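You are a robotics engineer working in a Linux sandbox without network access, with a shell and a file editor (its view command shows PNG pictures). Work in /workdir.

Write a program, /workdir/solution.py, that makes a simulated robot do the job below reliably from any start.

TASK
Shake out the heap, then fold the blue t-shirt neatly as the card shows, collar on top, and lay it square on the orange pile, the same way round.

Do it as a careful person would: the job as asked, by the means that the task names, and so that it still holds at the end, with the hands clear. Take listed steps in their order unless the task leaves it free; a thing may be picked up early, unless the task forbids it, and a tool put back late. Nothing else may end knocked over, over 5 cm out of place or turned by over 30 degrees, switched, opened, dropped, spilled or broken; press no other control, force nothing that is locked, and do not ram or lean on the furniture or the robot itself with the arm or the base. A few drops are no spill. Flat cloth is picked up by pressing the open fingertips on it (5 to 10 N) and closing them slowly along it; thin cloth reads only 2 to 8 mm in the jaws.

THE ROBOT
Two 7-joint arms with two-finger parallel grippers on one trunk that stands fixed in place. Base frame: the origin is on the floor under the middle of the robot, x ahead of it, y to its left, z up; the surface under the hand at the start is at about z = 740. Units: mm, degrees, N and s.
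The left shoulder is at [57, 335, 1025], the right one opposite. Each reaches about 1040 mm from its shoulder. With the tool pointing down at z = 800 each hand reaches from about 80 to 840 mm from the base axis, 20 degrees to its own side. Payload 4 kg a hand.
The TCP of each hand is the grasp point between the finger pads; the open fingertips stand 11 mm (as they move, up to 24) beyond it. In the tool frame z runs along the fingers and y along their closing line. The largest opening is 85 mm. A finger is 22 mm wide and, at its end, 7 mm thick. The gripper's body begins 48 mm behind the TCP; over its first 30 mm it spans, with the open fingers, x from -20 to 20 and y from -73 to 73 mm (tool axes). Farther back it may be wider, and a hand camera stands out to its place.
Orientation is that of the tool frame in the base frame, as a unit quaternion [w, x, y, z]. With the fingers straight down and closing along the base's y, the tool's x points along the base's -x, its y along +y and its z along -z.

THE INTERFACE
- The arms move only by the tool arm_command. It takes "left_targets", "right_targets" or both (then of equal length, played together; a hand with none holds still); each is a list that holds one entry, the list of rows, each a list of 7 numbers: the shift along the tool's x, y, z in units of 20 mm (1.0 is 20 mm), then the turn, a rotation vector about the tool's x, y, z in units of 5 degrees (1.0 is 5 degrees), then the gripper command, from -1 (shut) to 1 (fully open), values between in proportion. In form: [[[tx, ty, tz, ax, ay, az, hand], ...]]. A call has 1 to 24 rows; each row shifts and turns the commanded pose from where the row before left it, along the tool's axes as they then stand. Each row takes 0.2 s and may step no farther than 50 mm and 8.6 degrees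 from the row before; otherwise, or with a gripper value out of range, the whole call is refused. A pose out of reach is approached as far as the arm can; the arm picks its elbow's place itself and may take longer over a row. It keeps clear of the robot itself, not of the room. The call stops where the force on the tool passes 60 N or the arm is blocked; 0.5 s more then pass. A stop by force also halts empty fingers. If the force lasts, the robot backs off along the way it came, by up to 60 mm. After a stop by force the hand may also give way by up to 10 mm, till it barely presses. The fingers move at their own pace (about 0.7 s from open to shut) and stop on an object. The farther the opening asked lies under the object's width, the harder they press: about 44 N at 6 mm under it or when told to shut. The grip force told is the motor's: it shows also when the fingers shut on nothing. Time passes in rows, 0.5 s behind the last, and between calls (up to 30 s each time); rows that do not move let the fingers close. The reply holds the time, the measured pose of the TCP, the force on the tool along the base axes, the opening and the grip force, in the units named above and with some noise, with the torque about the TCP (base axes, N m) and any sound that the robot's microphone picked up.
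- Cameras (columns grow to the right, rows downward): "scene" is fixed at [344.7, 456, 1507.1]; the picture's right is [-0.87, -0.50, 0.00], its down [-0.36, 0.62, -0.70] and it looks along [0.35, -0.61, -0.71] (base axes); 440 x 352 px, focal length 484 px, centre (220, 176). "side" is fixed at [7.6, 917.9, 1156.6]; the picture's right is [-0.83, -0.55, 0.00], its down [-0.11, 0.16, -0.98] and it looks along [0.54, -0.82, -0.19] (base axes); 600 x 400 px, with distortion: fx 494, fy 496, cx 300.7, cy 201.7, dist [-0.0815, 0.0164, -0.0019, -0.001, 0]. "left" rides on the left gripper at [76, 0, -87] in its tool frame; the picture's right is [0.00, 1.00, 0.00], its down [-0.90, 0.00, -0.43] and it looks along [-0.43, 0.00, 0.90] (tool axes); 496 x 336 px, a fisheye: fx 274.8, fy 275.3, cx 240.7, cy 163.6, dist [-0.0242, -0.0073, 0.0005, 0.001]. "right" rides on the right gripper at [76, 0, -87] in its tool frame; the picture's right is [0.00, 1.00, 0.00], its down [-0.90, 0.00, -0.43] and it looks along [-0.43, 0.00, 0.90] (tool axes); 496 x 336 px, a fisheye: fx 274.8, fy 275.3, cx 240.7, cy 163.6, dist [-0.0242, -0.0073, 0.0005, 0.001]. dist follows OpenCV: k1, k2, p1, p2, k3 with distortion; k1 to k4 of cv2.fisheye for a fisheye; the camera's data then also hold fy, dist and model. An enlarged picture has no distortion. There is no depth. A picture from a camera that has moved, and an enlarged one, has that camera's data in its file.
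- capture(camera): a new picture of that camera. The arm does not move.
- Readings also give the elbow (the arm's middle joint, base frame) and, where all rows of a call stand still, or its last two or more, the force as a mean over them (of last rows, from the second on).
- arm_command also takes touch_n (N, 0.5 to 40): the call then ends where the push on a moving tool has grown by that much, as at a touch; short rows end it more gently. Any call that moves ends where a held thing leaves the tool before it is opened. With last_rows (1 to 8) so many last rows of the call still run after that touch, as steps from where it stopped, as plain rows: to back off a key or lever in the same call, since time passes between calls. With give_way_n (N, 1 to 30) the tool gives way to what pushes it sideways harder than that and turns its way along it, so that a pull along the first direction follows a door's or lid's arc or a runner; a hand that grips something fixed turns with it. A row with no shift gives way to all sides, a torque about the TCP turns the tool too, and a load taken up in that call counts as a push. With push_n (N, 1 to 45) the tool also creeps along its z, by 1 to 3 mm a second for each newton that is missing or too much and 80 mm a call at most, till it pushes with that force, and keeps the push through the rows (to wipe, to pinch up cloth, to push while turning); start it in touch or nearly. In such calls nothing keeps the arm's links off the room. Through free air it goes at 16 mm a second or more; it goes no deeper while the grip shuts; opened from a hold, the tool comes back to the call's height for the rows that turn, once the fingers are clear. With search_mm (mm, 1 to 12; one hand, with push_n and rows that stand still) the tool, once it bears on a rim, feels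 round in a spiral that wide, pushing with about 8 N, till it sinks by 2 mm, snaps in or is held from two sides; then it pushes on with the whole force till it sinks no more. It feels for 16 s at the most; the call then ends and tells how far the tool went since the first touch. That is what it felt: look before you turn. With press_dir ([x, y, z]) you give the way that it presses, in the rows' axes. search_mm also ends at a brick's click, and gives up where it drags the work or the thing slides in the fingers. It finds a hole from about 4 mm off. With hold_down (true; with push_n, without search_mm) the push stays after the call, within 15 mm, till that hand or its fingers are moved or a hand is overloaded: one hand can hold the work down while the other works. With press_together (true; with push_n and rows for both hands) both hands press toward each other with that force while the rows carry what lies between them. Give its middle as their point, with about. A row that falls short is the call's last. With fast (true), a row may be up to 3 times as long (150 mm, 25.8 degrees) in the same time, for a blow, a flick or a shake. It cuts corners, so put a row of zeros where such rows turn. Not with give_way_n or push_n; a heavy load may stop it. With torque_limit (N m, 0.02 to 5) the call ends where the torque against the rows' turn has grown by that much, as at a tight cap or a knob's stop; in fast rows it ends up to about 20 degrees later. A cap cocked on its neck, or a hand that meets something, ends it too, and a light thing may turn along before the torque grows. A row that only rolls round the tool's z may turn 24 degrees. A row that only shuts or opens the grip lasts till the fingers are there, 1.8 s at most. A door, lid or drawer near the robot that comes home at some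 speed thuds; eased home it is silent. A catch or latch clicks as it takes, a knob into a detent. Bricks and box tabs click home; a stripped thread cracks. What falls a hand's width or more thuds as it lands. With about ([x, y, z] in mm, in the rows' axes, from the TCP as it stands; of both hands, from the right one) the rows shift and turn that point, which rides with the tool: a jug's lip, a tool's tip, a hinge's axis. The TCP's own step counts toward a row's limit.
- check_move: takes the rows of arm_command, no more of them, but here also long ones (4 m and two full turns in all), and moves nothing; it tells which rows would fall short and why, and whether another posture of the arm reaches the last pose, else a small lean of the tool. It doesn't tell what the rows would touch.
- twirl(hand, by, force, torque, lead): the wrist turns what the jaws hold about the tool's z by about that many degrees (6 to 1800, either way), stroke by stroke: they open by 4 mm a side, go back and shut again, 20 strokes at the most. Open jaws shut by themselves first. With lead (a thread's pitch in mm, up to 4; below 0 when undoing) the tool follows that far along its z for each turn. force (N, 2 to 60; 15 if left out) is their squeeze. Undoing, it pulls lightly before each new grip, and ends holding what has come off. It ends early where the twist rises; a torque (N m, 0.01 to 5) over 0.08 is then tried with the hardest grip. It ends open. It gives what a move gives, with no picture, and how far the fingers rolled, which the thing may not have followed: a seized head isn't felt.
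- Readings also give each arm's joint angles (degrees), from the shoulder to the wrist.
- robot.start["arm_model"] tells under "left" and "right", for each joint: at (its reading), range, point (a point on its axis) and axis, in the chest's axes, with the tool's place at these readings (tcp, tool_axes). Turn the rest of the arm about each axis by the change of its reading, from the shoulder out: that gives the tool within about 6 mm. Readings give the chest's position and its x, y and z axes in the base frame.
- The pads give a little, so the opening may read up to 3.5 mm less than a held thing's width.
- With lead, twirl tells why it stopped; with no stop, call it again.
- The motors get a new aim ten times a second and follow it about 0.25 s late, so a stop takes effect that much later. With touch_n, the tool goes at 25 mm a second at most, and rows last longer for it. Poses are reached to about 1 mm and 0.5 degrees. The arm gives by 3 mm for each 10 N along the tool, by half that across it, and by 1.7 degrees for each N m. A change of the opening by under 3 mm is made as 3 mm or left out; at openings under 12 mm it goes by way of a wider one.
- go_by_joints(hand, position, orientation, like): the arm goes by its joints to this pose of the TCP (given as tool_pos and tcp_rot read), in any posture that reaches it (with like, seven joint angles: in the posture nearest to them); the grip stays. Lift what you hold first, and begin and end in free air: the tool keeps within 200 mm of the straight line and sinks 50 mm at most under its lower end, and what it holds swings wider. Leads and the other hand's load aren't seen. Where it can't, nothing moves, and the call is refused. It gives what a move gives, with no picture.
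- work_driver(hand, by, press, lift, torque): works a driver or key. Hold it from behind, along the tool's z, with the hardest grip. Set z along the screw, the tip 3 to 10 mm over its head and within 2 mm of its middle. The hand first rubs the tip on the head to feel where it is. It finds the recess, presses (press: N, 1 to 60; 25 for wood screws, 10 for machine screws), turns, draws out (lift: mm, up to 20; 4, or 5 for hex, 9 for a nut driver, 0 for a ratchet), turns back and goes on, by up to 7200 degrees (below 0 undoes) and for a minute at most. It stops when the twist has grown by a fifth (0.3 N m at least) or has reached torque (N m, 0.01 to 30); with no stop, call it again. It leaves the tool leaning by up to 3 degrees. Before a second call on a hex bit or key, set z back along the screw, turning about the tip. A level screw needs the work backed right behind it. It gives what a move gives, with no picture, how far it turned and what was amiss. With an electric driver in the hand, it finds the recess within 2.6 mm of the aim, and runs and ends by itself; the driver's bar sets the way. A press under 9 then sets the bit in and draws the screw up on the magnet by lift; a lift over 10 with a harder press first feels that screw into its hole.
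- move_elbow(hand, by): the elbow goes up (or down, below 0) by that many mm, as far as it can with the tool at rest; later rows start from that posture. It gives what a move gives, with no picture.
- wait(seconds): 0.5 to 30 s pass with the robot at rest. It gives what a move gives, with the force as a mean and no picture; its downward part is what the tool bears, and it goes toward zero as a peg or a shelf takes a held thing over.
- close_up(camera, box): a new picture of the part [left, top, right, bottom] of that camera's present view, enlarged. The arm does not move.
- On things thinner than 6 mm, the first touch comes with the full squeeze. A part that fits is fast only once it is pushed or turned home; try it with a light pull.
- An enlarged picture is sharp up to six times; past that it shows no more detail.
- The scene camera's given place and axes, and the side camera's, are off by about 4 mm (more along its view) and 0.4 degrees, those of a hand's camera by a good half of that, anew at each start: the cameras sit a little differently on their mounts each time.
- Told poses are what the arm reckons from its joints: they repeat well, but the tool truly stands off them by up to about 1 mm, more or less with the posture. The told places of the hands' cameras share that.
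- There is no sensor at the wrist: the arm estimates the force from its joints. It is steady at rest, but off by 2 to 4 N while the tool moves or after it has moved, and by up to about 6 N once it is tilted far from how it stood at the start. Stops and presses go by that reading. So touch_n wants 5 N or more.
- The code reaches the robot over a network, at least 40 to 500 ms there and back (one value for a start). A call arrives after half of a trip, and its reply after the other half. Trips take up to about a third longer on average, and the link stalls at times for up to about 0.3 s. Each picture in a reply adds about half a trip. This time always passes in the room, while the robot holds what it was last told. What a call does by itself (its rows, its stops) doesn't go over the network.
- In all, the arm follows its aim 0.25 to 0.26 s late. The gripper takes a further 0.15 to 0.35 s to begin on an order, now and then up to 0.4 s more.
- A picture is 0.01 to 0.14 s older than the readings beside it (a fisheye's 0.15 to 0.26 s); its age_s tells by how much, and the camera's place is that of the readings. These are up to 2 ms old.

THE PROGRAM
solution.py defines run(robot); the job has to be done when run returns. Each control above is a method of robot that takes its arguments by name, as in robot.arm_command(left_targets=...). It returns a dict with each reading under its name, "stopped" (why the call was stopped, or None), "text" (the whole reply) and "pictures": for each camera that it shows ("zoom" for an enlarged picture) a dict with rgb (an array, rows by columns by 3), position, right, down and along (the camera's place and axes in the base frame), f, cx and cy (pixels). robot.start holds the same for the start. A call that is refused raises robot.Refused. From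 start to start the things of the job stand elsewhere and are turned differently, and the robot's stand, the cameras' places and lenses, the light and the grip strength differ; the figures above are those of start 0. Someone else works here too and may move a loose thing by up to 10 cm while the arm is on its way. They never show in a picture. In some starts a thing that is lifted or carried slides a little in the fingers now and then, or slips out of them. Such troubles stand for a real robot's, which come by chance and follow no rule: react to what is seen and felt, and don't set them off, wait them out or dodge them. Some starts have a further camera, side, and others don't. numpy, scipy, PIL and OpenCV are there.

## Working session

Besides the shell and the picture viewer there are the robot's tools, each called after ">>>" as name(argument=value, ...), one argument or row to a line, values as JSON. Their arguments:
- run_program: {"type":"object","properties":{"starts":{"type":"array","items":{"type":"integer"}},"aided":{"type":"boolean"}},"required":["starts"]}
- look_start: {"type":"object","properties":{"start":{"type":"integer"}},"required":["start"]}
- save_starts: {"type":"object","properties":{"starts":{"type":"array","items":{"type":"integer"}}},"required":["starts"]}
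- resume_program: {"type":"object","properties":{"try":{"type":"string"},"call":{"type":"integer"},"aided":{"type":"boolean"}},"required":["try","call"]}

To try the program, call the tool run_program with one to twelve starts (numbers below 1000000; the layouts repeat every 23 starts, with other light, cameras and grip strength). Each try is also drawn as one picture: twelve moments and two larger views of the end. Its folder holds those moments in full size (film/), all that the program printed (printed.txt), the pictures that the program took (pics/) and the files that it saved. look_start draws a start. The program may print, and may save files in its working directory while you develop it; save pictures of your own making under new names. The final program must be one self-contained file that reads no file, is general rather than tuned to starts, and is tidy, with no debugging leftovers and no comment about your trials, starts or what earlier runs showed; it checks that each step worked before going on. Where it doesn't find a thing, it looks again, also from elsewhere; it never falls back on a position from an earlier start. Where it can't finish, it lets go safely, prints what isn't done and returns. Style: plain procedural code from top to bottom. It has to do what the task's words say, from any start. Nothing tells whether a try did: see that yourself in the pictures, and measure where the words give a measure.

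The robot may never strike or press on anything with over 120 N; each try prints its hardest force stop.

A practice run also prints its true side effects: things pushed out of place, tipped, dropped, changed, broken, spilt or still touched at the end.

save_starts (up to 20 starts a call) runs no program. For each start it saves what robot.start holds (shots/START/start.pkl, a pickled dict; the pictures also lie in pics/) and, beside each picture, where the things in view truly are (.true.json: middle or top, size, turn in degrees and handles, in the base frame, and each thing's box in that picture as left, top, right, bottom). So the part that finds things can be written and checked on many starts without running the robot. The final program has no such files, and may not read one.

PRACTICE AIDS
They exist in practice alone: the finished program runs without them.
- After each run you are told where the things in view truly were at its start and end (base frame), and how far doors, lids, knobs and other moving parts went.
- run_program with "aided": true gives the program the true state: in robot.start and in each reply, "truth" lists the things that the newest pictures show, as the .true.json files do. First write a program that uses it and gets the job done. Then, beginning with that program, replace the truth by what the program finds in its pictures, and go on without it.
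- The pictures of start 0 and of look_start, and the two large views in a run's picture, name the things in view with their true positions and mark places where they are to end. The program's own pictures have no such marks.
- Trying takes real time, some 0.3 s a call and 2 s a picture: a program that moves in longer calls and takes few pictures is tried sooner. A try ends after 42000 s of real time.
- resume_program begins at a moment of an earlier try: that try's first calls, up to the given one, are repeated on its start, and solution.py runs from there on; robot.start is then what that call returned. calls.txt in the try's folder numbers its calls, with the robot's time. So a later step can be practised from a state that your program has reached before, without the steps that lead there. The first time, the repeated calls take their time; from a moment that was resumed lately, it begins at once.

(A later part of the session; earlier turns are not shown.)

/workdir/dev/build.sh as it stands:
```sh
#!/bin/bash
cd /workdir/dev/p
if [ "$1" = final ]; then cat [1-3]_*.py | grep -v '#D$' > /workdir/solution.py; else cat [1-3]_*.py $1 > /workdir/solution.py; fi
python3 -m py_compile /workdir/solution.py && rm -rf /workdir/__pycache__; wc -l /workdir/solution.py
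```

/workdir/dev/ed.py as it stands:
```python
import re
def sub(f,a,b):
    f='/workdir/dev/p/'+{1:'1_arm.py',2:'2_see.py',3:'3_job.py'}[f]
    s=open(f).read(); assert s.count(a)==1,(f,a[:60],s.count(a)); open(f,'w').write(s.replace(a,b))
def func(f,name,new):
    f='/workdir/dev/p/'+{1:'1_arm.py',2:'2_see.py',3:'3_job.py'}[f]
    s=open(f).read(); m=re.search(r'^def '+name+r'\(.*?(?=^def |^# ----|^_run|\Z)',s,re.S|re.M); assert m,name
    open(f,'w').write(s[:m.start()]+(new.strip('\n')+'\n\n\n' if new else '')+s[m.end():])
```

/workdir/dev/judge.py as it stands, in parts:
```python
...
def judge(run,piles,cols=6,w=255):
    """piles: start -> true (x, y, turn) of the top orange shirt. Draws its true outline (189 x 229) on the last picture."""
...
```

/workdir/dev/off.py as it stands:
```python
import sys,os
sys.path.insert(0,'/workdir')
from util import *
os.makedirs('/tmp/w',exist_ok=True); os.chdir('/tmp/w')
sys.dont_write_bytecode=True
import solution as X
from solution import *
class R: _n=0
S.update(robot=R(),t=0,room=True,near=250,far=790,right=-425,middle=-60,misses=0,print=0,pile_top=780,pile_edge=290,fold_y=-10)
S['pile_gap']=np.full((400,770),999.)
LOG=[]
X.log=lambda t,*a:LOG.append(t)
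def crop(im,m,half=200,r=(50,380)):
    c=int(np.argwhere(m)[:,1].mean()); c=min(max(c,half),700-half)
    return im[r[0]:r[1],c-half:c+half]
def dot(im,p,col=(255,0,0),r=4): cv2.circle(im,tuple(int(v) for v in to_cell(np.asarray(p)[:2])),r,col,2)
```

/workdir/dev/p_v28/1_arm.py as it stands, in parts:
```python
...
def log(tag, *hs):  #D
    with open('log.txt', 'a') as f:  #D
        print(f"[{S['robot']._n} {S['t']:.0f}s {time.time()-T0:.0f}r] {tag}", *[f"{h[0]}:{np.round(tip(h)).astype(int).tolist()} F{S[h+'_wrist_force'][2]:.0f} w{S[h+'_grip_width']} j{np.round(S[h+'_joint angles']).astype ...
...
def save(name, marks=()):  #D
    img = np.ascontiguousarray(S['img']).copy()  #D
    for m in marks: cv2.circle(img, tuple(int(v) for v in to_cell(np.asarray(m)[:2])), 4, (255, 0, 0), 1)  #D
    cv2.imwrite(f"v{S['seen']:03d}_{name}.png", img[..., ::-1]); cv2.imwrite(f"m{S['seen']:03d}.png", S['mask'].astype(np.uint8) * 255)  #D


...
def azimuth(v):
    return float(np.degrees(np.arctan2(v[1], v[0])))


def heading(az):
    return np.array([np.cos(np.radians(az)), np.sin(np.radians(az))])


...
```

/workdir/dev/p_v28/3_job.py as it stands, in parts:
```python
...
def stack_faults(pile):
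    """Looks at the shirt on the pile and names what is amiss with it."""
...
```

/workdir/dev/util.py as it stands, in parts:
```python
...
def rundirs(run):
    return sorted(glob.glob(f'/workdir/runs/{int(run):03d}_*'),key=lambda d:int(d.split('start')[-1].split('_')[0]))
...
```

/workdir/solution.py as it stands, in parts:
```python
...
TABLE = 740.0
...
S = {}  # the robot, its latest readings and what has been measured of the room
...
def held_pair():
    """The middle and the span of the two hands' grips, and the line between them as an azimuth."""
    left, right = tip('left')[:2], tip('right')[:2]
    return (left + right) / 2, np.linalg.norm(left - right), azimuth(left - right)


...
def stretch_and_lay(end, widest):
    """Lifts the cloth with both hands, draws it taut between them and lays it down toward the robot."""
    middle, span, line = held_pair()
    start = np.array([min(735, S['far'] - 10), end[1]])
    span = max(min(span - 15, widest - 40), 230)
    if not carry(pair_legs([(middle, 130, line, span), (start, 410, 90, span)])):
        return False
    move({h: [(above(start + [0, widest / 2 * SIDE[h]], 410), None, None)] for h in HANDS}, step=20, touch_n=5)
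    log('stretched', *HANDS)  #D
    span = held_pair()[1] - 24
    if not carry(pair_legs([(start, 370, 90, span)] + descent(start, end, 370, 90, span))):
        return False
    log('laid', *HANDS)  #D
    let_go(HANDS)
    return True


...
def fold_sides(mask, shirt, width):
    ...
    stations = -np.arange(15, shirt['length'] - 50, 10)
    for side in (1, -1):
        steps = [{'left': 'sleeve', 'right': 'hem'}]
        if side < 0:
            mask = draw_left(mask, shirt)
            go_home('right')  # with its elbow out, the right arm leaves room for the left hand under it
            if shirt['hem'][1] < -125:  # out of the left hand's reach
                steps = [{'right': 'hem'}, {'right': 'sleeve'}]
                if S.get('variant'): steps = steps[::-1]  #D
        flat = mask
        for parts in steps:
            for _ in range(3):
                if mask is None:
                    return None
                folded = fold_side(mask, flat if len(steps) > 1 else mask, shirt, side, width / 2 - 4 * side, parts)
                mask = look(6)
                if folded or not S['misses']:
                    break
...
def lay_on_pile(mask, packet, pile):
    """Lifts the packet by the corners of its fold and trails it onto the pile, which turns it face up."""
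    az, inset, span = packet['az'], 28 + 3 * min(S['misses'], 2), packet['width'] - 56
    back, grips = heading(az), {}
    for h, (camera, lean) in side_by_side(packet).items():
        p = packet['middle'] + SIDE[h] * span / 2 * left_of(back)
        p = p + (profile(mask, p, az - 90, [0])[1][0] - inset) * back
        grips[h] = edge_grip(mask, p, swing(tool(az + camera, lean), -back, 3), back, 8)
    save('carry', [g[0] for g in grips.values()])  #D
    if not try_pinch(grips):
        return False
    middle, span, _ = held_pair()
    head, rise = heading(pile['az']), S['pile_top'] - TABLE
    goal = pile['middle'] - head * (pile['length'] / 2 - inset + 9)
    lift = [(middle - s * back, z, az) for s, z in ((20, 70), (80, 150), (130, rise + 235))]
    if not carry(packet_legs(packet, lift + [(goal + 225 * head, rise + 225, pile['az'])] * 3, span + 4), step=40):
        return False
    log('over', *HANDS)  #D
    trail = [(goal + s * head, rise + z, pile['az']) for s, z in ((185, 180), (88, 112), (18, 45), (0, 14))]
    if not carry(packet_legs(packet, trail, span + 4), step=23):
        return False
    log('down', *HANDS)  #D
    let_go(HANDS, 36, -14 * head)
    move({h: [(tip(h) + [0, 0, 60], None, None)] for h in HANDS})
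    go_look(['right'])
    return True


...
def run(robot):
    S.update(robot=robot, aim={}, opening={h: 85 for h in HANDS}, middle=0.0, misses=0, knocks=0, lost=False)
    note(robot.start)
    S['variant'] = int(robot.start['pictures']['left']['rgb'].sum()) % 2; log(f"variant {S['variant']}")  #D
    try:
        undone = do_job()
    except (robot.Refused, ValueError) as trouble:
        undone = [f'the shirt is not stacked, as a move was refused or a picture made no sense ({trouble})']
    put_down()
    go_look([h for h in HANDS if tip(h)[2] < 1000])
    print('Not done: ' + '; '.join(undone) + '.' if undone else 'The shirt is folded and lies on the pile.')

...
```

```bash
cd /workdir/dev; python3 - <<'EOF'
from off import *
import re
rows=[]
for run in ('024','025','026','028'):
  for d in rundirs(run):
    s=d.split('start')[-1]; L=open(d+'/log.txt').read().split('\n')
    for f in sorted(glob.glob(d+'/v*_end.png')):
        n=int(os.path.basename(f)[1:4]); B=[l for l in L if l and int(l[1:].split()[0])<n]
        last=lambda k:[l for l in B if k in l][-1]
        g=[float(v) for v in re.search(r'pile \[\s*(\S+)\s+(\S+)\] az (\S+) (\S+) x (\S+)',last('] pile [')).groups()]
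        pile=dict(middle=np.array(g[:2]),az=g[2],length=g[3],width=g[4])
        im=np.array(Image.open(f).convert('RGB')); im=np.pad(im,((0,0),(0,770-im.shape[1]),(0,0)))
        X.go_over_pile=lambda *a:None; X.top_view=lambda *a:(im,None); X.save=lambda *a:None; X.logtruth=lambda:None
        r=stack_faults(pile); t=LOG[-1]
        V=lambda k:np.array(re.search(k+r' \[(.*?)\]',t)[1].split(),float)
        ex,sh,em=V('excess'),V('shift'),V('emblem'); turn=float(re.search(r'turn (\S+)',t)[1])
        pk=[float(v) for v in re.search(r'packet \[\s*(\S+)\s+(\S+)\] az (\S+) (\S+) x (\S+)',last('] packet')).groups()]
        p=[np.array(eval(x)) for x in re.findall(r'[lr]:(\[.*?\])',last('] pinch'))]
        skew=azimuth(p[0]-p[1])-90-pk[2]
        mid=(p[0]+p[1])[:2]/2; ahead=(mid-pk[:2])@heading(pk[2])
        rows.append((int(run),int(s),skew,turn,sh[0],sh[1],ex[0],ex[1],pk[3],pk[4],g[2],ahead))
R=np.array(rows); np.save('/tmp/rows.npy',R)
np.set_printoptions(linewidth=200,suppress=True,precision=1)
print(R)
for name,M in (('normal',R[R[:,0]<28]),('mirror',R[R[:,0]==28])):
    for k,nm in ((3,'turn'),(5,'shift y')):
        c=np.polyfit(M[:,2],M[:,k],1); print(name,nm,'vs skew',c.round(2).tolist(),'sd',M[:,k].std().round(1),'resid',(M[:,k]-np.polyval(c,M[:,2])).std().round(1))
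    print(name,'mean shift',M[:,4:6].mean(0),M[:,4:6].std(0),'excess',M[:,6:8].mean(0),M[:,6:8].std(0), 'corr len',np.corrcoef(M[:,8],M[:,4])[0,1].round(2),np.corrcoef(M[:,8],M[:,6])[0,1].round(2))
EOF
```

```text
[[ 24.   53.    1.3   3.   13.   -4.   -1.   -3.  204.  178.    8.9  77.5]
 [ 24.   54.    1.6  -2.3   5.    7.    4.    1.  211.  180.   -6.8  80. ]
 [ 24.   56.    1.   -1.7   8.   -6.   -1.    0.  212.  181.    1.7  80. ]
 [ 24.   57.    1.9  -1.8  12.   -2.   10.  -11.  212.  179.    5.1  78. ]
 [ 24.   61.   -1.7  -2.4   5.   -3.    6.   -9.  214.  185.   -0.2  78.4]
 [ 25.   62.   -2.6  -3.    8.   -9.    1.   -2.  214.  183.    3.   78.2]
 [ 25.   64.    1.4   1.9   1.   -2.    2.    3.  214.  182.   17.3  78.5]
 [ 25.   65.    1.3  -0.7  -0.   -5.   -2.    2.  208.  182.    1.8  78.1]
 [ 25.   69.    4.6  -0.9  -5.   -5.    3.    3.  212.  194.   -3.2  77.5]
 [ 25.   70.    1.6  -1.8  -2.   -4.    4.    5.  215.  198.    1.8  81.1]
 [ 25.   71.   -4.2  -1.5  -3.    0.    9.    0.  212.  174.    1.5  77. ]
 [ 25.   72.    0.9  -5.2  -2.   -5.    2.  -18.  212.  174.   -3.8  79. ]
 [ 25.   73.   -1.9  -1.6  -0.   -2.    3.    2.  212.  183.    6.5  78.5]
 [ 25.   74.   -0.2  -3.4  -1.   -8.    4.   22.  215.  188.  -12.2  80.7]
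 [ 25.   74.    2.    0.9   1.   -9.    1.   16.  212.  185.  -12.2  77. ]
 [ 25.   78.    1.7  -0.9  -2.   -5.    9.  -11.  211.  178.    8.9  76. ]
 [ 25.   81.    1.2   1.6  -3.   -0.    5.   -3.  209.  187.  -19.1  77. ]
 [ 26.   75.    0.4  -1.8  -8.   -5.   -2.   -2.  207.  183.    1.8  76.5]
 [ 26.   76.    2.4   1.3   3.   -0.    5.   -1.  216.  188.    9.1  79.5]
 [ 26.   77.    1.1  -0.1   2.   -6.    6.    5.  218.  188.   -7.   83.1]
 [ 26.   79.    4.2   3.2   5.    1.    9.    5.  221.  185.    1.8  80.6]
 [ 26.   80.    4.2   2.    3.   -2.    1.    3.  213.  183.    5.3  80.2]
 [ 26.   80.   -2.    0.8  -3.   -0.   -1.   -4.  210.  184.    5.8  77. ]
 [ 26.   82.    1.4  -3.3  -5.   -4.   -3.   -3.  210.  187.    1.   75.9]
 [ 26.   83.    2.6   0.5   2.    3.    8.   -1.  210.  179.   -5.1  79.6]
 [ 26.   86.   -2.   -0.5  -1.   -4.   -3.  -18.  213.  172.   -3.5  80.5]
 [ 26.   86.    1.7   3.    1.   -2.    4.    9.  210.  191.   -3.   79.3]
 [ 26.   95.    0.5   3.6   5.   -3.   -3.    7.  209.  191.   -3.6  77.3]
 [ 26.  109.   -1.6   0.3   8.   -5.    6.  -10.  221.  175.   -3.4  84.1]
 [ 26.  132.   -2.1  -0.4  -2.   -4.   -1.    2.  212.  187.   -3.   80.8]
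 [ 26.  155.   -1.   -0.9   6.   -2.   -2.    8.  211.  174.   -3.2  79. ]
 [ 28.   43.    2.7   2.1   2.    5.   12.   13.  212.  201.   -2.1  77.2]
 [ 28.   43.    5.1   2.2  -3.   -0.   13.  -13.  214.  172.   -2.2  75.6]
 [ 28.   66.    3.6   3.9  -1.    6.    7.   -8.  209.  165.   -2.6  78. ]
 [ 28.   66.    0.8  -0.7 -23.   -8.  -13.   -4.  208.  178.   -2.7  76.2]
 [ 28.   89.    2.3   0.1  -0.    1.   15.   -8.  218.  180.   -2.4  81.5]
 [ 28.   89.    2.7   2.4   1.   -4.    6.   -2.  210.  189.   -2.4  79.2]
 [ 28.   89.    6.2   2.9  -8.    8.    3.    2.  204.  192.   -2.9  72.7]
 [ 28.  112.    6.7   6.2  -1.    8.    4.    2.  214.  182.   -2.3  76.5]
 [ 28.  135.    4.1   3.8  -2.    3.    4.   13.  211.  191.   -2.6  78. ]
 [ 28.  158.    7.2   2.1  -1.    6.   10.    4.  220.  175.   -2.1  74.8]
 [ 28.  181.    2.3   2.5  -3.   16.   16.   23.  211.  182.   -2.5  80.5]
 [ 28.  204.    4.1   7.3 -10.   12.    5.    0.  212.  183.   -2.4  76.5]
 [ 28.  204.    5.5   9.9 -10.    2.    2.   16.  206.  185.   -2.2  73. ]]
normal turn vs skew [0.33, -0.6] sd 2.1 resid 2.0
normal shift y vs skew [0.23, -3.21] sd 3.3 resid 3.3
normal mean shift [ 1.6 -3.1] [4.9 3.3] excess [ 2.7 -0.1] [3.9 8.4] corr len 0.15 0.47
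mirror turn vs skew [0.76, 0.33] sd 2.8 resid 2.4
mirror shift y vs skew [1.1, -0.25] sd 6.1 resid 5.8
mirror mean shift [-4.5  4.2] [6.5 6.1] excess [6.5 2.9] [ 7.2 10.2] corr len 0.48 0.53
```

```bash
cd /workdir/dev; cat > /tmp/e.py <<'EOF'
from ed import *
sub(3, """    middle, span, _ = held_pair()
    head, rise = heading(pile['az']), S['pile_top'] - TABLE
    goal = pile['middle'] - head * (pile['length'] / 2 - inset + 9)
""", """    middle, span, line = held_pair()
    way = pile['az'] - 0.6 * np.clip(line - 90 - az, -8, 8)  # a fold that runs aslant would set the sides askew
    head, rise = heading(way), S['pile_top'] - TABLE
    goal = pile['middle'] - heading(pile['az']) * (pile['length'] / 2 - inset + 9)
""")
sub(3, "[(goal + 225 * head, rise + 225, pile['az'])] * 3", "[(goal + 225 * head, rise + 225, way)] * 3")
sub(3, "(goal + s * head, rise + z, pile['az']) for s, z", "(goal + s * head, rise + z, way) for s, z")
sub(3, "                if S.get('variant'): steps = steps[::-1]  #D\n", "")
sub(3, """    S['variant'] = int(robot.start['pictures']['left']['rgb'].sum()) % 2; log(f"variant {S['variant']}")  #D\n""", "")
EOF
PYTHONPATH=. python3 /tmp/e.py; ./build.sh; for a in "42 205 f -3" "395 255 f 15" "196 258 f -15"; do (timeout 400 python3 /tmp/t3.py $a 2>&1 | awk '/BAD/||/middle -/||/^True|^False|Error|Trace/{print substr($0,1,190)}' | tr '\n' ' '; echo) & done; wait
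./build.sh final; sed -i '${/^$/d}' ../solution.py; cp ../solution.py final_v29.py; cp -r p p_v29; awk 'length>122{print FILENAME": "FNR}' ../solution.py; grep -nE "log\(|save\(|#D|variant|open\(|truth|time\." ../solution.py; python3 -m pyflakes ../solution.py 2>/dev/null; diff final_v27.py ../solution.py
```

```text
1223 /workdir/solution.py
middle -258.0 fold_y -192.0 [ 741. -192.] Traceback (most recent call last): IndexError: pop from empty list 
middle -361.0 fold_y -346.0 [ 688. -346.] True True True 
middle -58.5 fold_y 0 [738.   0.] False True True 
1161 /workdir/solution.py
377:    level = np.log(cv2.GaussianBlur(image.astype(np.float32), (0, 0), blur) + 6)
25d24
< SIDE_BY_SIDE = {'left': (70, -12), 'right': (85, 25)}  # camera side and lean of hands that carry the packet
29c28
< VIEW_X, VIEW_Y, CELL = (120.0, 920.0), (-760.0, 640.0), 2.0  # the top view of the table
---
> VIEW_X, VIEW_Y, CELL = (120.0, 920.0), (-900.0, 640.0), 2.0  # the top view of the table
111a111,112
>     if other is None:
>         return 0
196c197
<     return np.array([450, 190 * SIDE[h] + S['middle'] / 2, 1267]), tool(0, 13), 85
---
>     return np.array([450, 190 * SIDE[h] + max(S['middle'] / 2, -130), 1267]), tool(0, 13), 85
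231a233
>         twisted = twisted or SIDE[h] * (j[2] - POSTURE[2]) < -40
390c392
<     yellow = (blue < -0.45) & (green > -0.2) & (image[..., 0] > 90) & (distance_to(core) < 50)
---
>     yellow = (blue < -0.45) & (green > 0.32 * blue) & (image[..., 0] > 90) & (distance_to(core) < 50)
399c401
<     return largest(morph((blue < -0.6) & (green < -0.27) & S['room'], cv2.MORPH_OPEN, 6))
---
>     return largest(morph((blue < -0.6) & (green < 0.32 * blue) & S['room'], cv2.MORPH_OPEN, 6))
528c530
<     if not (150 < S['near'] < 380 and -690 < S['right'] < -330):
---
>     if not (150 < S['near'] < 380 and -880 < S['right'] < -330):
548c550
<     S['middle'] = (S['right'] + S['pile_edge']) / 2
---
>     S['middle'] = max((S['right'] + S['pile_edge']) / 2, min(S['pile_edge'] - 315, -270))
609,610c611
<     lean = 0 if other is None else lean_under(h, p, other)
<     R = pinch_rotation(h, p, left_of(out), azimuth(outward(h, p)) - turn / 2, lean)
---
>     R = pinch_rotation(h, p, left_of(out), azimuth(outward(h, p)) - turn / 2, lean_under(h, p, other))
887c888
<         upright, lean = tool(camera_side(R)), lean_under(h, target, targets[OTHER[h]])
---
>         upright, lean = tool(camera_side(R)), lean_under(h, target, targets.get(OTHER[h]))
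896c897
<     let_go(HANDS, 30, -stroke * out)
---
>     let_go(targets, 30, -stroke * out)
900,901c901,902
< def fold_side(mask, shirt, side, line):
<     """Folds one side and its sleeve in, over the line that lies so far out from the shirt's middle."""
---
> def side_places(mask, shirt, side):
>     """Where the sleeve and the hem's corner are pinched to fold one side in."""
906c907
<     sleeve = sleeve[np.argmax(sleeve @ (out - 0.25 * back))]
---
>     corner = corner_of(mask, shirt['hem'] + out * SHIRT_WIDTH / 2, out + back)
908,919c909,928
<     place = {'left': sleeve - (22 + extra) * unit(out - 0.3 * back),
<              'right': corner_of(mask, shirt['hem'] + out * SHIRT_WIDTH / 2, out + back) - (16 + extra) * out - 17 * back}
<     grips = {}
<     for h in HANDS:
<         R = pinch_rotation(h, place[h], out, lean=lean_under(h, place[h], place[OTHER[h]]) if side < 0 else 0)
<         grips[h] = edge_grip(mask, place[h], R, out + (back if h == 'right' else -back) * 0.8)
<     if not try_pinch(grips):
<         return False
<     # The fold runs a little farther in at the hem, so that the lower half ends up hidden under the upper one.
<     lines = {'left': line, 'right': line - 7}
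<     targets = {h: p - (2 * ((p - shirt['hem']) @ out - lines[h]) - 6) * out for h, p in place.items()}
<     return turn_over(targets, out, 10 if side > 0 else 13, 0.7, 20, 24)
---
>     return {'sleeve': sleeve[np.argmax(sleeve @ (out - 0.25 * back))] - (22 + extra) * unit(out - 0.3 * back),
>             'hem': corner - (16 + extra) * out - 17 * back}
> 
> 
> def fold_side(mask, flat, shirt, side, line, parts):
>     """Folds a side's parts (hand -> 'sleeve' or 'hem') in, over the line that lies so far out from the middle.
> 
>     flat is the mask in which these parts still lay spread out.
>     """
>     back, out = heading(shirt['az']), side * left_of(heading(shirt['az']))
>     now, before = side_places(mask, shirt, side), side_places(flat, shirt, side)
>     grips, targets = {}, {}
>     for h, part in parts.items():
>         lean = lean_under(h, now[part], now.get(parts.get(OTHER[h]))) if side < 0 else 0
>         R = pinch_rotation(h, now[part], out, lean=lean)
>         grips[h] = edge_grip(mask, now[part], R, out + (back if part == 'hem' else -back) * 0.8)
>         # The fold runs a little farther in at the hem, so that the lower half ends up hidden under the upper one.
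>         beyond = (before[part] - shirt['hem']) @ out - (line - 7 if part == 'hem' else line)
>         targets[h] = before[part] - (2 * beyond - 6) * out
>     return try_pinch(grips) and turn_over(targets, out, 10 if side > 0 else 13, 0.7, 20, 24)
932,933c941,943
<         by = min(S['pile_edge'] - 165, -30) - shirt['hem'][1]
<         if by < 45:
---
>         goal = min(S['pile_edge'] - 165, -30)
>         by = goal - shirt['hem'][1]
>         if by < 45 or goal < -100:
960a971
>         steps = [{'left': 'sleeve', 'right': 'hem'}]
964,972c975,987
<         for _ in range(3):
<             if mask is None:
<                 return None
<             folded = fold_side(mask, shirt, side, width / 2 - 4 * side)
<             mask = look(6)
<             if mask is None:
<                 return None
<             if folded or not S['misses']:
<                 break
---
>             if shirt['hem'][1] < -125:  # out of the left hand's reach
>                 steps = [{'right': 'hem'}, {'right': 'sleeve'}]
>         flat = mask
>         for parts in steps:
>             for _ in range(3):
>                 if mask is None:
>                     return None
>                 folded = fold_side(mask, flat if len(steps) > 1 else mask, shirt, side, width / 2 - 4 * side, parts)
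>                 mask = look(6)
>                 if folded or not S['misses']:
>                     break
>         if mask is None:
>             return None
994c1009
<             choices = (-70, 20), (-65, 25), (-55, 28), (-45, 32), (-40, 38)
---
>             choices = (-70, 20), (-65, 25), (-55, 28), (-65, 34), (-60, 39), (-55, 43), (-45, 43)
1029,1030c1044,1052
< def packet_legs(stations, span):
<     """Legs for both hands, close side by side, from stations of (middle, height, azimuth of the packet)."""
---
> def side_by_side(packet):
>     """The camera side and the lean of each hand, with which the two have room close beside each other."""
>     if packet['middle'][1] < -150:
>         return {'left': (-85, 25), 'right': (-70, -12)}
>     return {'left': (70, -12), 'right': (85, 25)}
> 
> 
> def packet_legs(packet, stations, span):
>     """Legs for both hands that carry the packet, from stations of (middle, height, azimuth of the packet)."""
1033c1055
<             for h, (camera, lean) in SIDE_BY_SIDE.items()}
---
>             for h, (camera, lean) in side_by_side(packet).items()}
1040c1062
<     for h, (camera, lean) in SIDE_BY_SIDE.items():
---
>     for h, (camera, lean) in side_by_side(packet).items():
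1046,1048c1068,1071
<     middle, span, _ = held_pair()
<     head, rise = heading(pile['az']), S['pile_top'] - TABLE
<     goal = pile['middle'] - head * (pile['length'] / 2 - inset + 9)
---
>     middle, span, line = held_pair()
>     way = pile['az'] - 0.6 * np.clip(line - 90 - az, -8, 8)  # a fold that runs aslant would set the sides askew
>     head, rise = heading(way), S['pile_top'] - TABLE
>     goal = pile['middle'] - heading(pile['az']) * (pile['length'] / 2 - inset + 9)
1050c1073
<     if not carry(packet_legs(lift + [(goal + 225 * head, rise + 225, pile['az'])] * 3, span + 4), step=40):
---
>     if not carry(packet_legs(packet, lift + [(goal + 225 * head, rise + 225, way)] * 3, span + 4), step=40):
1052,1053c1075,1076
<     trail = [(goal + s * head, rise + z, pile['az']) for s, z in ((185, 180), (88, 112), (18, 45), (0, 14))]
<     if not carry(packet_legs(trail, span + 4), step=23):
---
>     trail = [(goal + s * head, rise + z, way) for s, z in ((185, 180), (88, 112), (18, 45), (0, 14))]
>     if not carry(packet_legs(packet, trail, span + 4), step=23):
1084c1107
<     sticking_out = np.diff(ends, axis=0)[::2].max() - 4
---
>     sticking_out = (np.diff(ends, axis=0)[::2] - [[4, 4], [8, 4]]).max()  # the collar's end is rounded
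1086c1109
<     limit = 18 if S['t'] < TIME_LIMIT / 2 else 23  # well within the allowed 25 mm while there is time to fold it anew
---
>     limit, stick, off_middle = (15, 9, 16) if S['t'] < TIME_LIMIT / 2 else (23, 14, 21)  # stricter while there is time
1090,1091c1113,1114
<               'something sticks out': sticking_out > 14,
<               'its collar is not in the middle': abs(emblem[1]) > limit - 2 or emblem[0] > 0}
---
>               'something sticks out': sticking_out > stick,
>               'its collar is not in the middle': abs(emblem[1]) > off_middle or emblem[0] > 0}
```

>>> run_program(
  starts=[44,45,97,99,100,104,105,110,115,201,227,250],
  aided=false,
)

```text
start 44: the program ran to its end; ended at 307 s after 94 calls; force stops 0; side effects: none; picture: runs/029_start44/film.png
truly, at the start (base frame, mm): blue t-shirt middle [558.0, 55.0, 768.0], its own corners (two of the hem, then the upper outer ends) [[499.0, 82.0, 742.0], [513.0, -8.0, 742.0], [538.0, -40.0, 741.0], [528.0, 143.0, 741.0]], the middle of its top edge [653.0, 18.0, 742.0], 20% lying open; folded orange t-shirt middle [409.0, 391.0, 771.0], turned -83.0 degrees; folded orange t-shirt middle [421.0, 401.0, 750.0], turned -86.0 degrees
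truly, at the end (base frame, mm): blue t-shirt middle [401.0, 390.0, 794.0], its own corners (two of the hem, then the upper outer ends) [[461.0, 454.0, 787.0], [478.0, 367.0, 789.0], [439.0, 434.0, 794.0], [452.0, 361.0, 802.0]], the middle of its top edge [523.0, 405.0, 783.0], 29% lying open; folded orange t-shirt middle [409.0, 391.0, 771.0], turned -83.0 degrees; folded orange t-shirt middle [421.0, 401.0, 750.0], turned -86.0 degrees
The shirt is folded and lies on the pile.

start 45: the program ran to its end; ended at 302 s after 102 calls; force stops 0; side effects: none; picture: runs/029_start45/film.png
truly, at the start (base frame, mm): blue t-shirt middle [577.0, -107.0, 768.0], its own corners (two of the hem, then the upper outer ends) [[512.0, -107.0, 742.0], [564.0, -183.0, 742.0], [601.0, -200.0, 741.0], [512.0, -40.0, 741.0]], the middle of its top edge [679.0, -98.0, 742.0], 20% lying open; folded orange t-shirt middle [402.0, 240.0, 771.0], turned -84.0 degrees; folded orange t-shirt middle [414.0, 248.0, 750.0], turned -87.0 degrees
truly, at the end (base frame, mm): blue t-shirt middle [388.0, 237.0, 796.0], its own corners (two of the hem, then the upper outer ends) [[469.0, 292.0, 785.0], [467.0, 218.0, 786.0], [418.0, 295.0, 802.0], [432.0, 191.0, 806.0]], the middle of its top edge [505.0, 239.0, 783.0], 26% lying open; folded orange t-shirt middle [402.0, 240.0, 771.0], turned -84.0 degrees; folded orange t-shirt middle [414.0, 248.0, 750.0], turned -87.0 degrees
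The shirt is folded and lies on the pile.

start 97: the program ran to its end; ended at 444 s after 123 calls; force stops 0; side effects: none; picture: runs/029_start97/film.png
truly, at the start (base frame, mm): blue t-shirt middle [612.0, -11.0, 768.0], its own corners (two of the hem, then the upper outer ends) [[556.0, 23.0, 742.0], [560.0, -69.0, 742.0], [582.0, -103.0, 741.0], [591.0, 80.0, 741.0]], the middle of its top edge [702.0, -58.0, 742.0], 20% lying open; folded orange t-shirt middle [453.0, 393.0, 771.0], turned -103.0 degrees; folded orange t-shirt middle [463.0, 392.0, 750.0], turned -105.0 degrees
truly, at the end (base frame, mm): blue t-shirt middle [449.0, 390.0, 794.0], its own corners (two of the hem, then the upper outer ends) [[518.0, 400.0, 789.0], [512.0, 341.0, 787.0], [500.0, 433.0, 796.0], [505.0, 338.0, 801.0]], the middle of its top edge [566.0, 363.0, 781.0], 29% lying open; folded orange t-shirt middle [453.0, 393.0, 771.0], turned -103.0 degrees; folded orange t-shirt middle [463.0, 392.0, 750.0], turned -105.0 degrees
The shirt is folded and lies on the pile.

start 99: the program ran to its end; ended at 488 s after 149 calls; force stops 0; side effects: none; picture: runs/029_start99/film.png
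truly, at the start (base frame, mm): blue t-shirt middle [589.0, -161.0, 768.0], its own corners (two of the hem, then the upper outer ends) [[524.0, -150.0, 742.0], [563.0, -234.0, 742.0], [596.0, -257.0, 741.0], [535.0, -84.0, 741.0]], the middle of its top edge [690.0, -169.0, 742.0], 20% lying open; folding card middle [827.0, -29.0, 873.0], turned -92.0 degrees; folded orange t-shirt middle [442.0, 292.0, 771.0], turned -81.0 degrees; folded orange t-shirt middle [454.0, 303.0, 750.0], turned -84.0 degrees
truly, at the end (base frame, mm): blue t-shirt middle [431.0, 287.0, 795.0], its own corners (two of the hem, then the upper outer ends) [[515.0, 360.0, 787.0], [512.0, 279.0, 788.0], [462.0, 348.0, 801.0], [486.0, 277.0, 804.0]], the middle of its top edge [542.0, 295.0, 783.0], 27% lying open; folded orange t-shirt middle [442.0, 292.0, 771.0], turned -81.0 degrees; folded orange t-shirt middle [454.0, 303.0, 750.0], turned -84.0 degrees
The shirt is folded and lies on the pile.

start 100: the program ran to its end; ended at 1174 s after 373 calls; force stops 0; side effects: none; picture: runs/029_start100/film.png
truly, at the start (base frame, mm): blue t-shirt middle [653.0, -99.0, 768.0], its own corners (two of the hem, then the upper outer ends) [[600.0, -61.0, 742.0], [597.0, -153.0, 742.0], [616.0, -189.0, 741.0], [640.0, -7.0, 741.0]], the middle of its top edge [740.0, -153.0, 742.0], 20% lying open; folded orange t-shirt middle [421.0, 292.0, 771.0], turned -97.0 degrees; folded orange t-shirt middle [431.0, 288.0, 750.0], turned -100.0 degrees
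truly, at the end (base frame, mm): blue t-shirt middle [402.0, 289.0, 794.0], its own corners (two of the hem, then the upper outer ends) [[487.0, 341.0, 790.0], [493.0, 242.0, 793.0], [440.0, 294.0, 786.0], [432.0, 234.0, 801.0]], the middle of its top edge [518.0, 250.0, 783.0], 28% lying open; folded orange t-shirt middle [421.0, 292.0, 771.0], turned -97.0 degrees; folded orange t-shirt middle [431.0, 288.0, 750.0], turned -100.0 degrees
The shirt is folded and lies on the pile.

start 104: the program ran to its end; ended at 300 s after 93 calls; force stops 0; side effects: none; picture: runs/029_start104/film.png
truly, at the start (base frame, mm): blue t-shirt middle [620.0, -48.0, 768.0], its own corners (two of the hem, then the upper outer ends) [[570.0, -5.0, 742.0], [559.0, -96.0, 742.0], [576.0, -134.0, 741.0], [614.0, 45.0, 741.0]], the middle of its top edge [702.0, -108.0, 742.0], 20% lying open; folded orange t-shirt middle [481.0, 396.0, 771.0], turned -109.0 degrees; folded orange t-shirt middle [490.0, 399.0, 750.0], turned -112.0 degrees; folding card middle [893.0, 124.0, 873.0], turned -91.0 degrees
truly, at the end (base frame, mm): blue t-shirt middle [465.0, 405.0, 793.0], its own corners (two of the hem, then the upper outer ends) [[547.0, 415.0, 786.0], [517.0, 322.0, 789.0], [510.0, 431.0, 796.0], [513.0, 352.0, 797.0]], the middle of its top edge [577.0, 362.0, 783.0], 30% lying open; folded orange t-shirt middle [481.0, 396.0, 771.0], turned -109.0 degrees; folded orange t-shirt middle [490.0, 399.0, 750.0], turned -112.0 degrees
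The shirt is folded and lies on the pile.

start 105: the program ran to its end; ended at 329 s after 100 calls; force stops 0; side effects: none; picture: runs/029_start105/film.png
truly, at the start (base frame, mm): blue t-shirt middle [663.0, -152.0, 768.0], its own corners (two of the hem, then the upper outer ends) [[601.0, -131.0, 742.0], [625.0, -220.0, 742.0], [655.0, -249.0, 741.0], [623.0, -68.0, 741.0]], the middle of its top edge [762.0, -178.0, 742.0], 20% lying open; folded orange t-shirt middle [453.0, 294.0, 771.0], turned -90.0 degrees; folded orange t-shirt middle [463.0, 298.0, 750.0], turned -92.0 degrees
truly, at the end (base frame, mm): blue t-shirt middle [441.0, 295.0, 794.0], its own corners (two of the hem, then the upper outer ends) [[529.0, 334.0, 784.0], [506.0, 265.0, 796.0], [481.0, 330.0, 802.0], [462.0, 244.0, 796.0]], the middle of its top edge [554.0, 293.0, 783.0], 27% lying open; folded orange t-shirt middle [453.0, 294.0, 771.0], turned -90.0 degrees; folded orange t-shirt middle [463.0, 298.0, 750.0], turned -92.0 degrees
The shirt is folded and lies on the pile.

start 110: the program ran to its end; ended at 498 s after 155 calls; force stops 0; side effects: none; picture: runs/029_start110/film.png
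truly, at the start (base frame, mm): blue t-shirt middle [555.0, -72.0, 768.0], its own corners (two of the hem, then the upper outer ends) [[504.0, -30.0, 742.0], [495.0, -122.0, 742.0], [512.0, -159.0, 741.0], [548.0, 21.0, 741.0]], the middle of its top edge [638.0, -131.0, 742.0], 20% lying open; folded orange t-shirt middle [381.0, 392.0, 771.0], turned -73.0 degrees; folded orange t-shirt middle [390.0, 404.0, 750.0], turned -76.0 degrees; folding card middle [820.0, 93.0, 873.0], turned -91.0 degrees
truly, at the end (base frame, mm): blue t-shirt middle [376.0, 386.0, 795.0], its own corners (two of the hem, then the upper outer ends) [[431.0, 449.0, 792.0], [452.0, 370.0, 787.0], [408.0, 431.0, 789.0], [441.0, 348.0, 805.0]], the middle of its top edge [489.0, 423.0, 784.0], 29% lying open; folded orange t-shirt middle [381.0, 392.0, 771.0], turned -73.0 degrees; folded orange t-shirt middle [390.0, 404.0, 750.0], turned -76.0 degrees
The shirt is folded and lies on the pile.

start 115: the program ran to its end; ended at 370 s after 123 calls; force stops 0; side effects: none; picture: runs/029_start115/film.png
truly, at the start (base frame, mm): blue t-shirt middle [573.0, 13.0, 768.0], its own corners (two of the hem, then the upper outer ends) [[522.0, 55.0, 742.0], [513.0, -37.0, 742.0], [530.0, -74.0, 741.0], [566.0, 106.0, 741.0]], the middle of its top edge [656.0, -46.0, 742.0], 20% lying open; folded orange t-shirt middle [435.0, 391.0, 771.0], turned -94.0 degrees; folded orange t-shirt middle [445.0, 391.0, 750.0], turned -96.0 degrees
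truly, at the end (base frame, mm): blue t-shirt middle [417.0, 397.0, 795.0], its own corners (two of the hem, then the upper outer ends) [[477.0, 417.0, 784.0], [479.0, 344.0, 790.0], [477.0, 443.0, 787.0], [472.0, 365.0, 798.0]], the middle of its top edge [543.0, 397.0, 783.0], 29% lying open; folded orange t-shirt middle [435.0, 391.0, 771.0], turned -94.0 degrees; folded orange t-shirt middle [445.0, 391.0, 750.0], turned -96.0 degrees
The shirt is folded and lies on the pile.

start 201: the program ran to its end; ended at 318 s after 101 calls; force stops 0; side effects: none; picture: runs/029_start201/film.png
truly, at the start (base frame, mm): blue t-shirt middle [586.0, -188.0, 768.0], its own corners (two of the hem, then the upper outer ends) [[527.0, -160.0, 742.0], [541.0, -251.0, 742.0], [566.0, -283.0, 741.0], [556.0, -100.0, 741.0]], the middle of its top edge [681.0, -224.0, 742.0], 20% lying open; folded orange t-shirt middle [482.0, 194.0, 771.0], turned -94.0 degrees; folded orange t-shirt middle [492.0, 194.0, 750.0], turned -96.0 degrees
truly, at the end (base frame, mm): blue t-shirt middle [471.0, 196.0, 794.0], its own corners (two of the hem, then the upper outer ends) [[573.0, 246.0, 789.0], [532.0, 155.0, 790.0], [516.0, 252.0, 802.0], [500.0, 152.0, 801.0]], the middle of its top edge [588.0, 189.0, 783.0], 28% lying open; folded orange t-shirt middle [482.0, 194.0, 771.0], turned -94.0 degrees; folded orange t-shirt middle [492.0, 194.0, 750.0], turned -96.0 degrees
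The shirt is folded and lies on the pile.

start 227: the program ran to its end; ended at 999 s after 296 calls; force stops 0; side effects: none; picture: runs/029_start227/film.png
truly, at the start (base frame, mm): blue t-shirt middle [547.0, -389.0, 768.0], its own corners (two of the hem, then the upper outer ends) [[494.0, -351.0, 742.0], [491.0, -443.0, 742.0], [510.0, -479.0, 741.0], [534.0, -297.0, 741.0]], the middle of its top edge [634.0, -443.0, 742.0], 20% lying open; folded orange t-shirt middle [436.0, 42.0, 771.0], turned -93.0 degrees; folded orange t-shirt middle [446.0, 42.0, 750.0], turned -95.0 degrees
truly, at the end (base frame, mm): blue t-shirt middle [420.0, 44.0, 795.0], its own corners (two of the hem, then the upper outer ends) [[513.0, 78.0, 794.0], [501.0, -28.0, 786.0], [441.0, 78.0, 793.0], [473.0, 4.0, 804.0]], the middle of its top edge [534.0, 32.0, 783.0], 28% lying open; folded orange t-shirt middle [436.0, 42.0, 771.0], turned -93.0 degrees; folded orange t-shirt middle [446.0, 42.0, 750.0], turned -95.0 degrees
The shirt is folded and lies on the pile.

start 250: the program ran to its end; ended at 1510 s after 476 calls; force stops 0; side effects: none; picture: runs/029_start250/film.png
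truly, at the start (base frame, mm): blue t-shirt middle [547.0, -390.0, 768.0], its own corners (two of the hem, then the upper outer ends) [[494.0, -351.0, 742.0], [491.0, -443.0, 742.0], [510.0, -479.0, 741.0], [534.0, -297.0, 741.0]], the middle of its top edge [634.0, -443.0, 742.0], 20% lying open; folded orange t-shirt middle [436.0, 42.0, 771.0], turned -93.0 degrees; folded orange t-shirt middle [446.0, 42.0, 750.0], turned -95.0 degrees
truly, at the end (base frame, mm): blue t-shirt middle [415.0, 48.0, 795.0], its own corners (two of the hem, then the upper outer ends) [[509.0, 117.0, 790.0], [477.0, -18.0, 790.0], [456.0, 68.0, 787.0], [473.0, 39.0, 785.0]], the middle of its top edge [533.0, 43.0, 786.0], 29% lying open; folded orange t-shirt middle [435.0, 42.0, 771.0], turned -93.0 degrees; folded orange t-shirt middle [446.0, 42.0, 750.0], turned -95.0 degrees
The shirt is folded and lies on the pile.
```

```bash
cd /workdir/dev; cmp ../solution.py final_v29.py && cmp ../solution.py ../runs/029_start44/solution.py && echo same; rm -f /tmp/a.png; python3 - <<'EOF'
from judge import *
judge('029',{44:(409,391,-83),45:(402,240,-84),97:(453,393,-103),99:(442,292,-81),100:(421,292,-97),104:(481,396,-109),105:(453,294,-90),110:(381,392,-73),115:(435,391,-94),201:(482,194,-94),227:(436,42,-93),250:(435,42,-93)},cols=6,w=270)
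EOF
for d in ../runs/029_start*; do echo "$(basename $d) $(ls $d | tr '\n' ' ')"; done | head -3; head -5 ../runs/029_start250/calls.txt
```

```text
same
44 size 193 x 239 (189 x 229)  edges collar/fold/left/right +8 +2 +4 -0  beyond median edge 5 1 2 2  emblem off -6
45 size 181 x 234 (189 x 229)  edges collar/fold/left/right +2 +4 -4 -4  beyond median edge 9 4 6 2  emblem off -5
97 size 188 x 235 (189 x 229)  edges collar/fold/left/right +10 -4 -2 +2  beyond median edge 5 2 3 2  emblem off -5
99 size 189 x 224 (189 x 229)  edges collar/fold/left/right -4 -2 -6 +6  beyond median edge 9 2 4 6  emblem off -7
100 size 200 x 242 (189 x 229)  edges collar/fold/left/right +4 +8 +8 +2  beyond median edge 14 2 9 4  emblem off -13
104 size 201 x 239 (189 x 229)  edges collar/fold/left/right -2 +12 +12 -0  beyond median edge 10 2 5 2  emblem off -5
105 size 189 x 229 (189 x 229)  edges collar/fold/left/right +4 -4 +4 -4  beyond median edge 11 1 3 6  emblem off +3
110 size 194 x 238 (189 x 229)  edges collar/fold/left/right +12 -2 -4 +8  beyond median edge 7 1 2 5  emblem off +3
115 size 192 x 242 (189 x 229)  edges collar/fold/left/right +4 +8 +12 -8  beyond median edge 9 1 9 2  emblem off -3
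201 size 192 x 235 (189 x 229)  edges collar/fold/left/right +4 +2 +4 -2  beyond median edge 9 3 2 3  emblem off -5
227 size 197 x 234 (189 x 229)  edges collar/fold/left/right +0 +4 +6 +2  beyond median edge 13 3 2 5  emblem off +2
250 size 195 x 241 (189 x 229)  edges collar/fold/left/right -2 +14 +12 -6  beyond median edge 10 4 3 6  emblem off +2
029_start100 calls.txt film film.png pics printed.txt solution.py 
029_start104 calls.txt film film.png pics printed.txt solution.py 
029_start105 calls.txt film film.png pics printed.txt solution.py 
1 8.3 s go_by_joints
2 15.3 s go_by_joints
3 15.4 s capture
4 15.5 s capture
5 16.7 s arm_command
```

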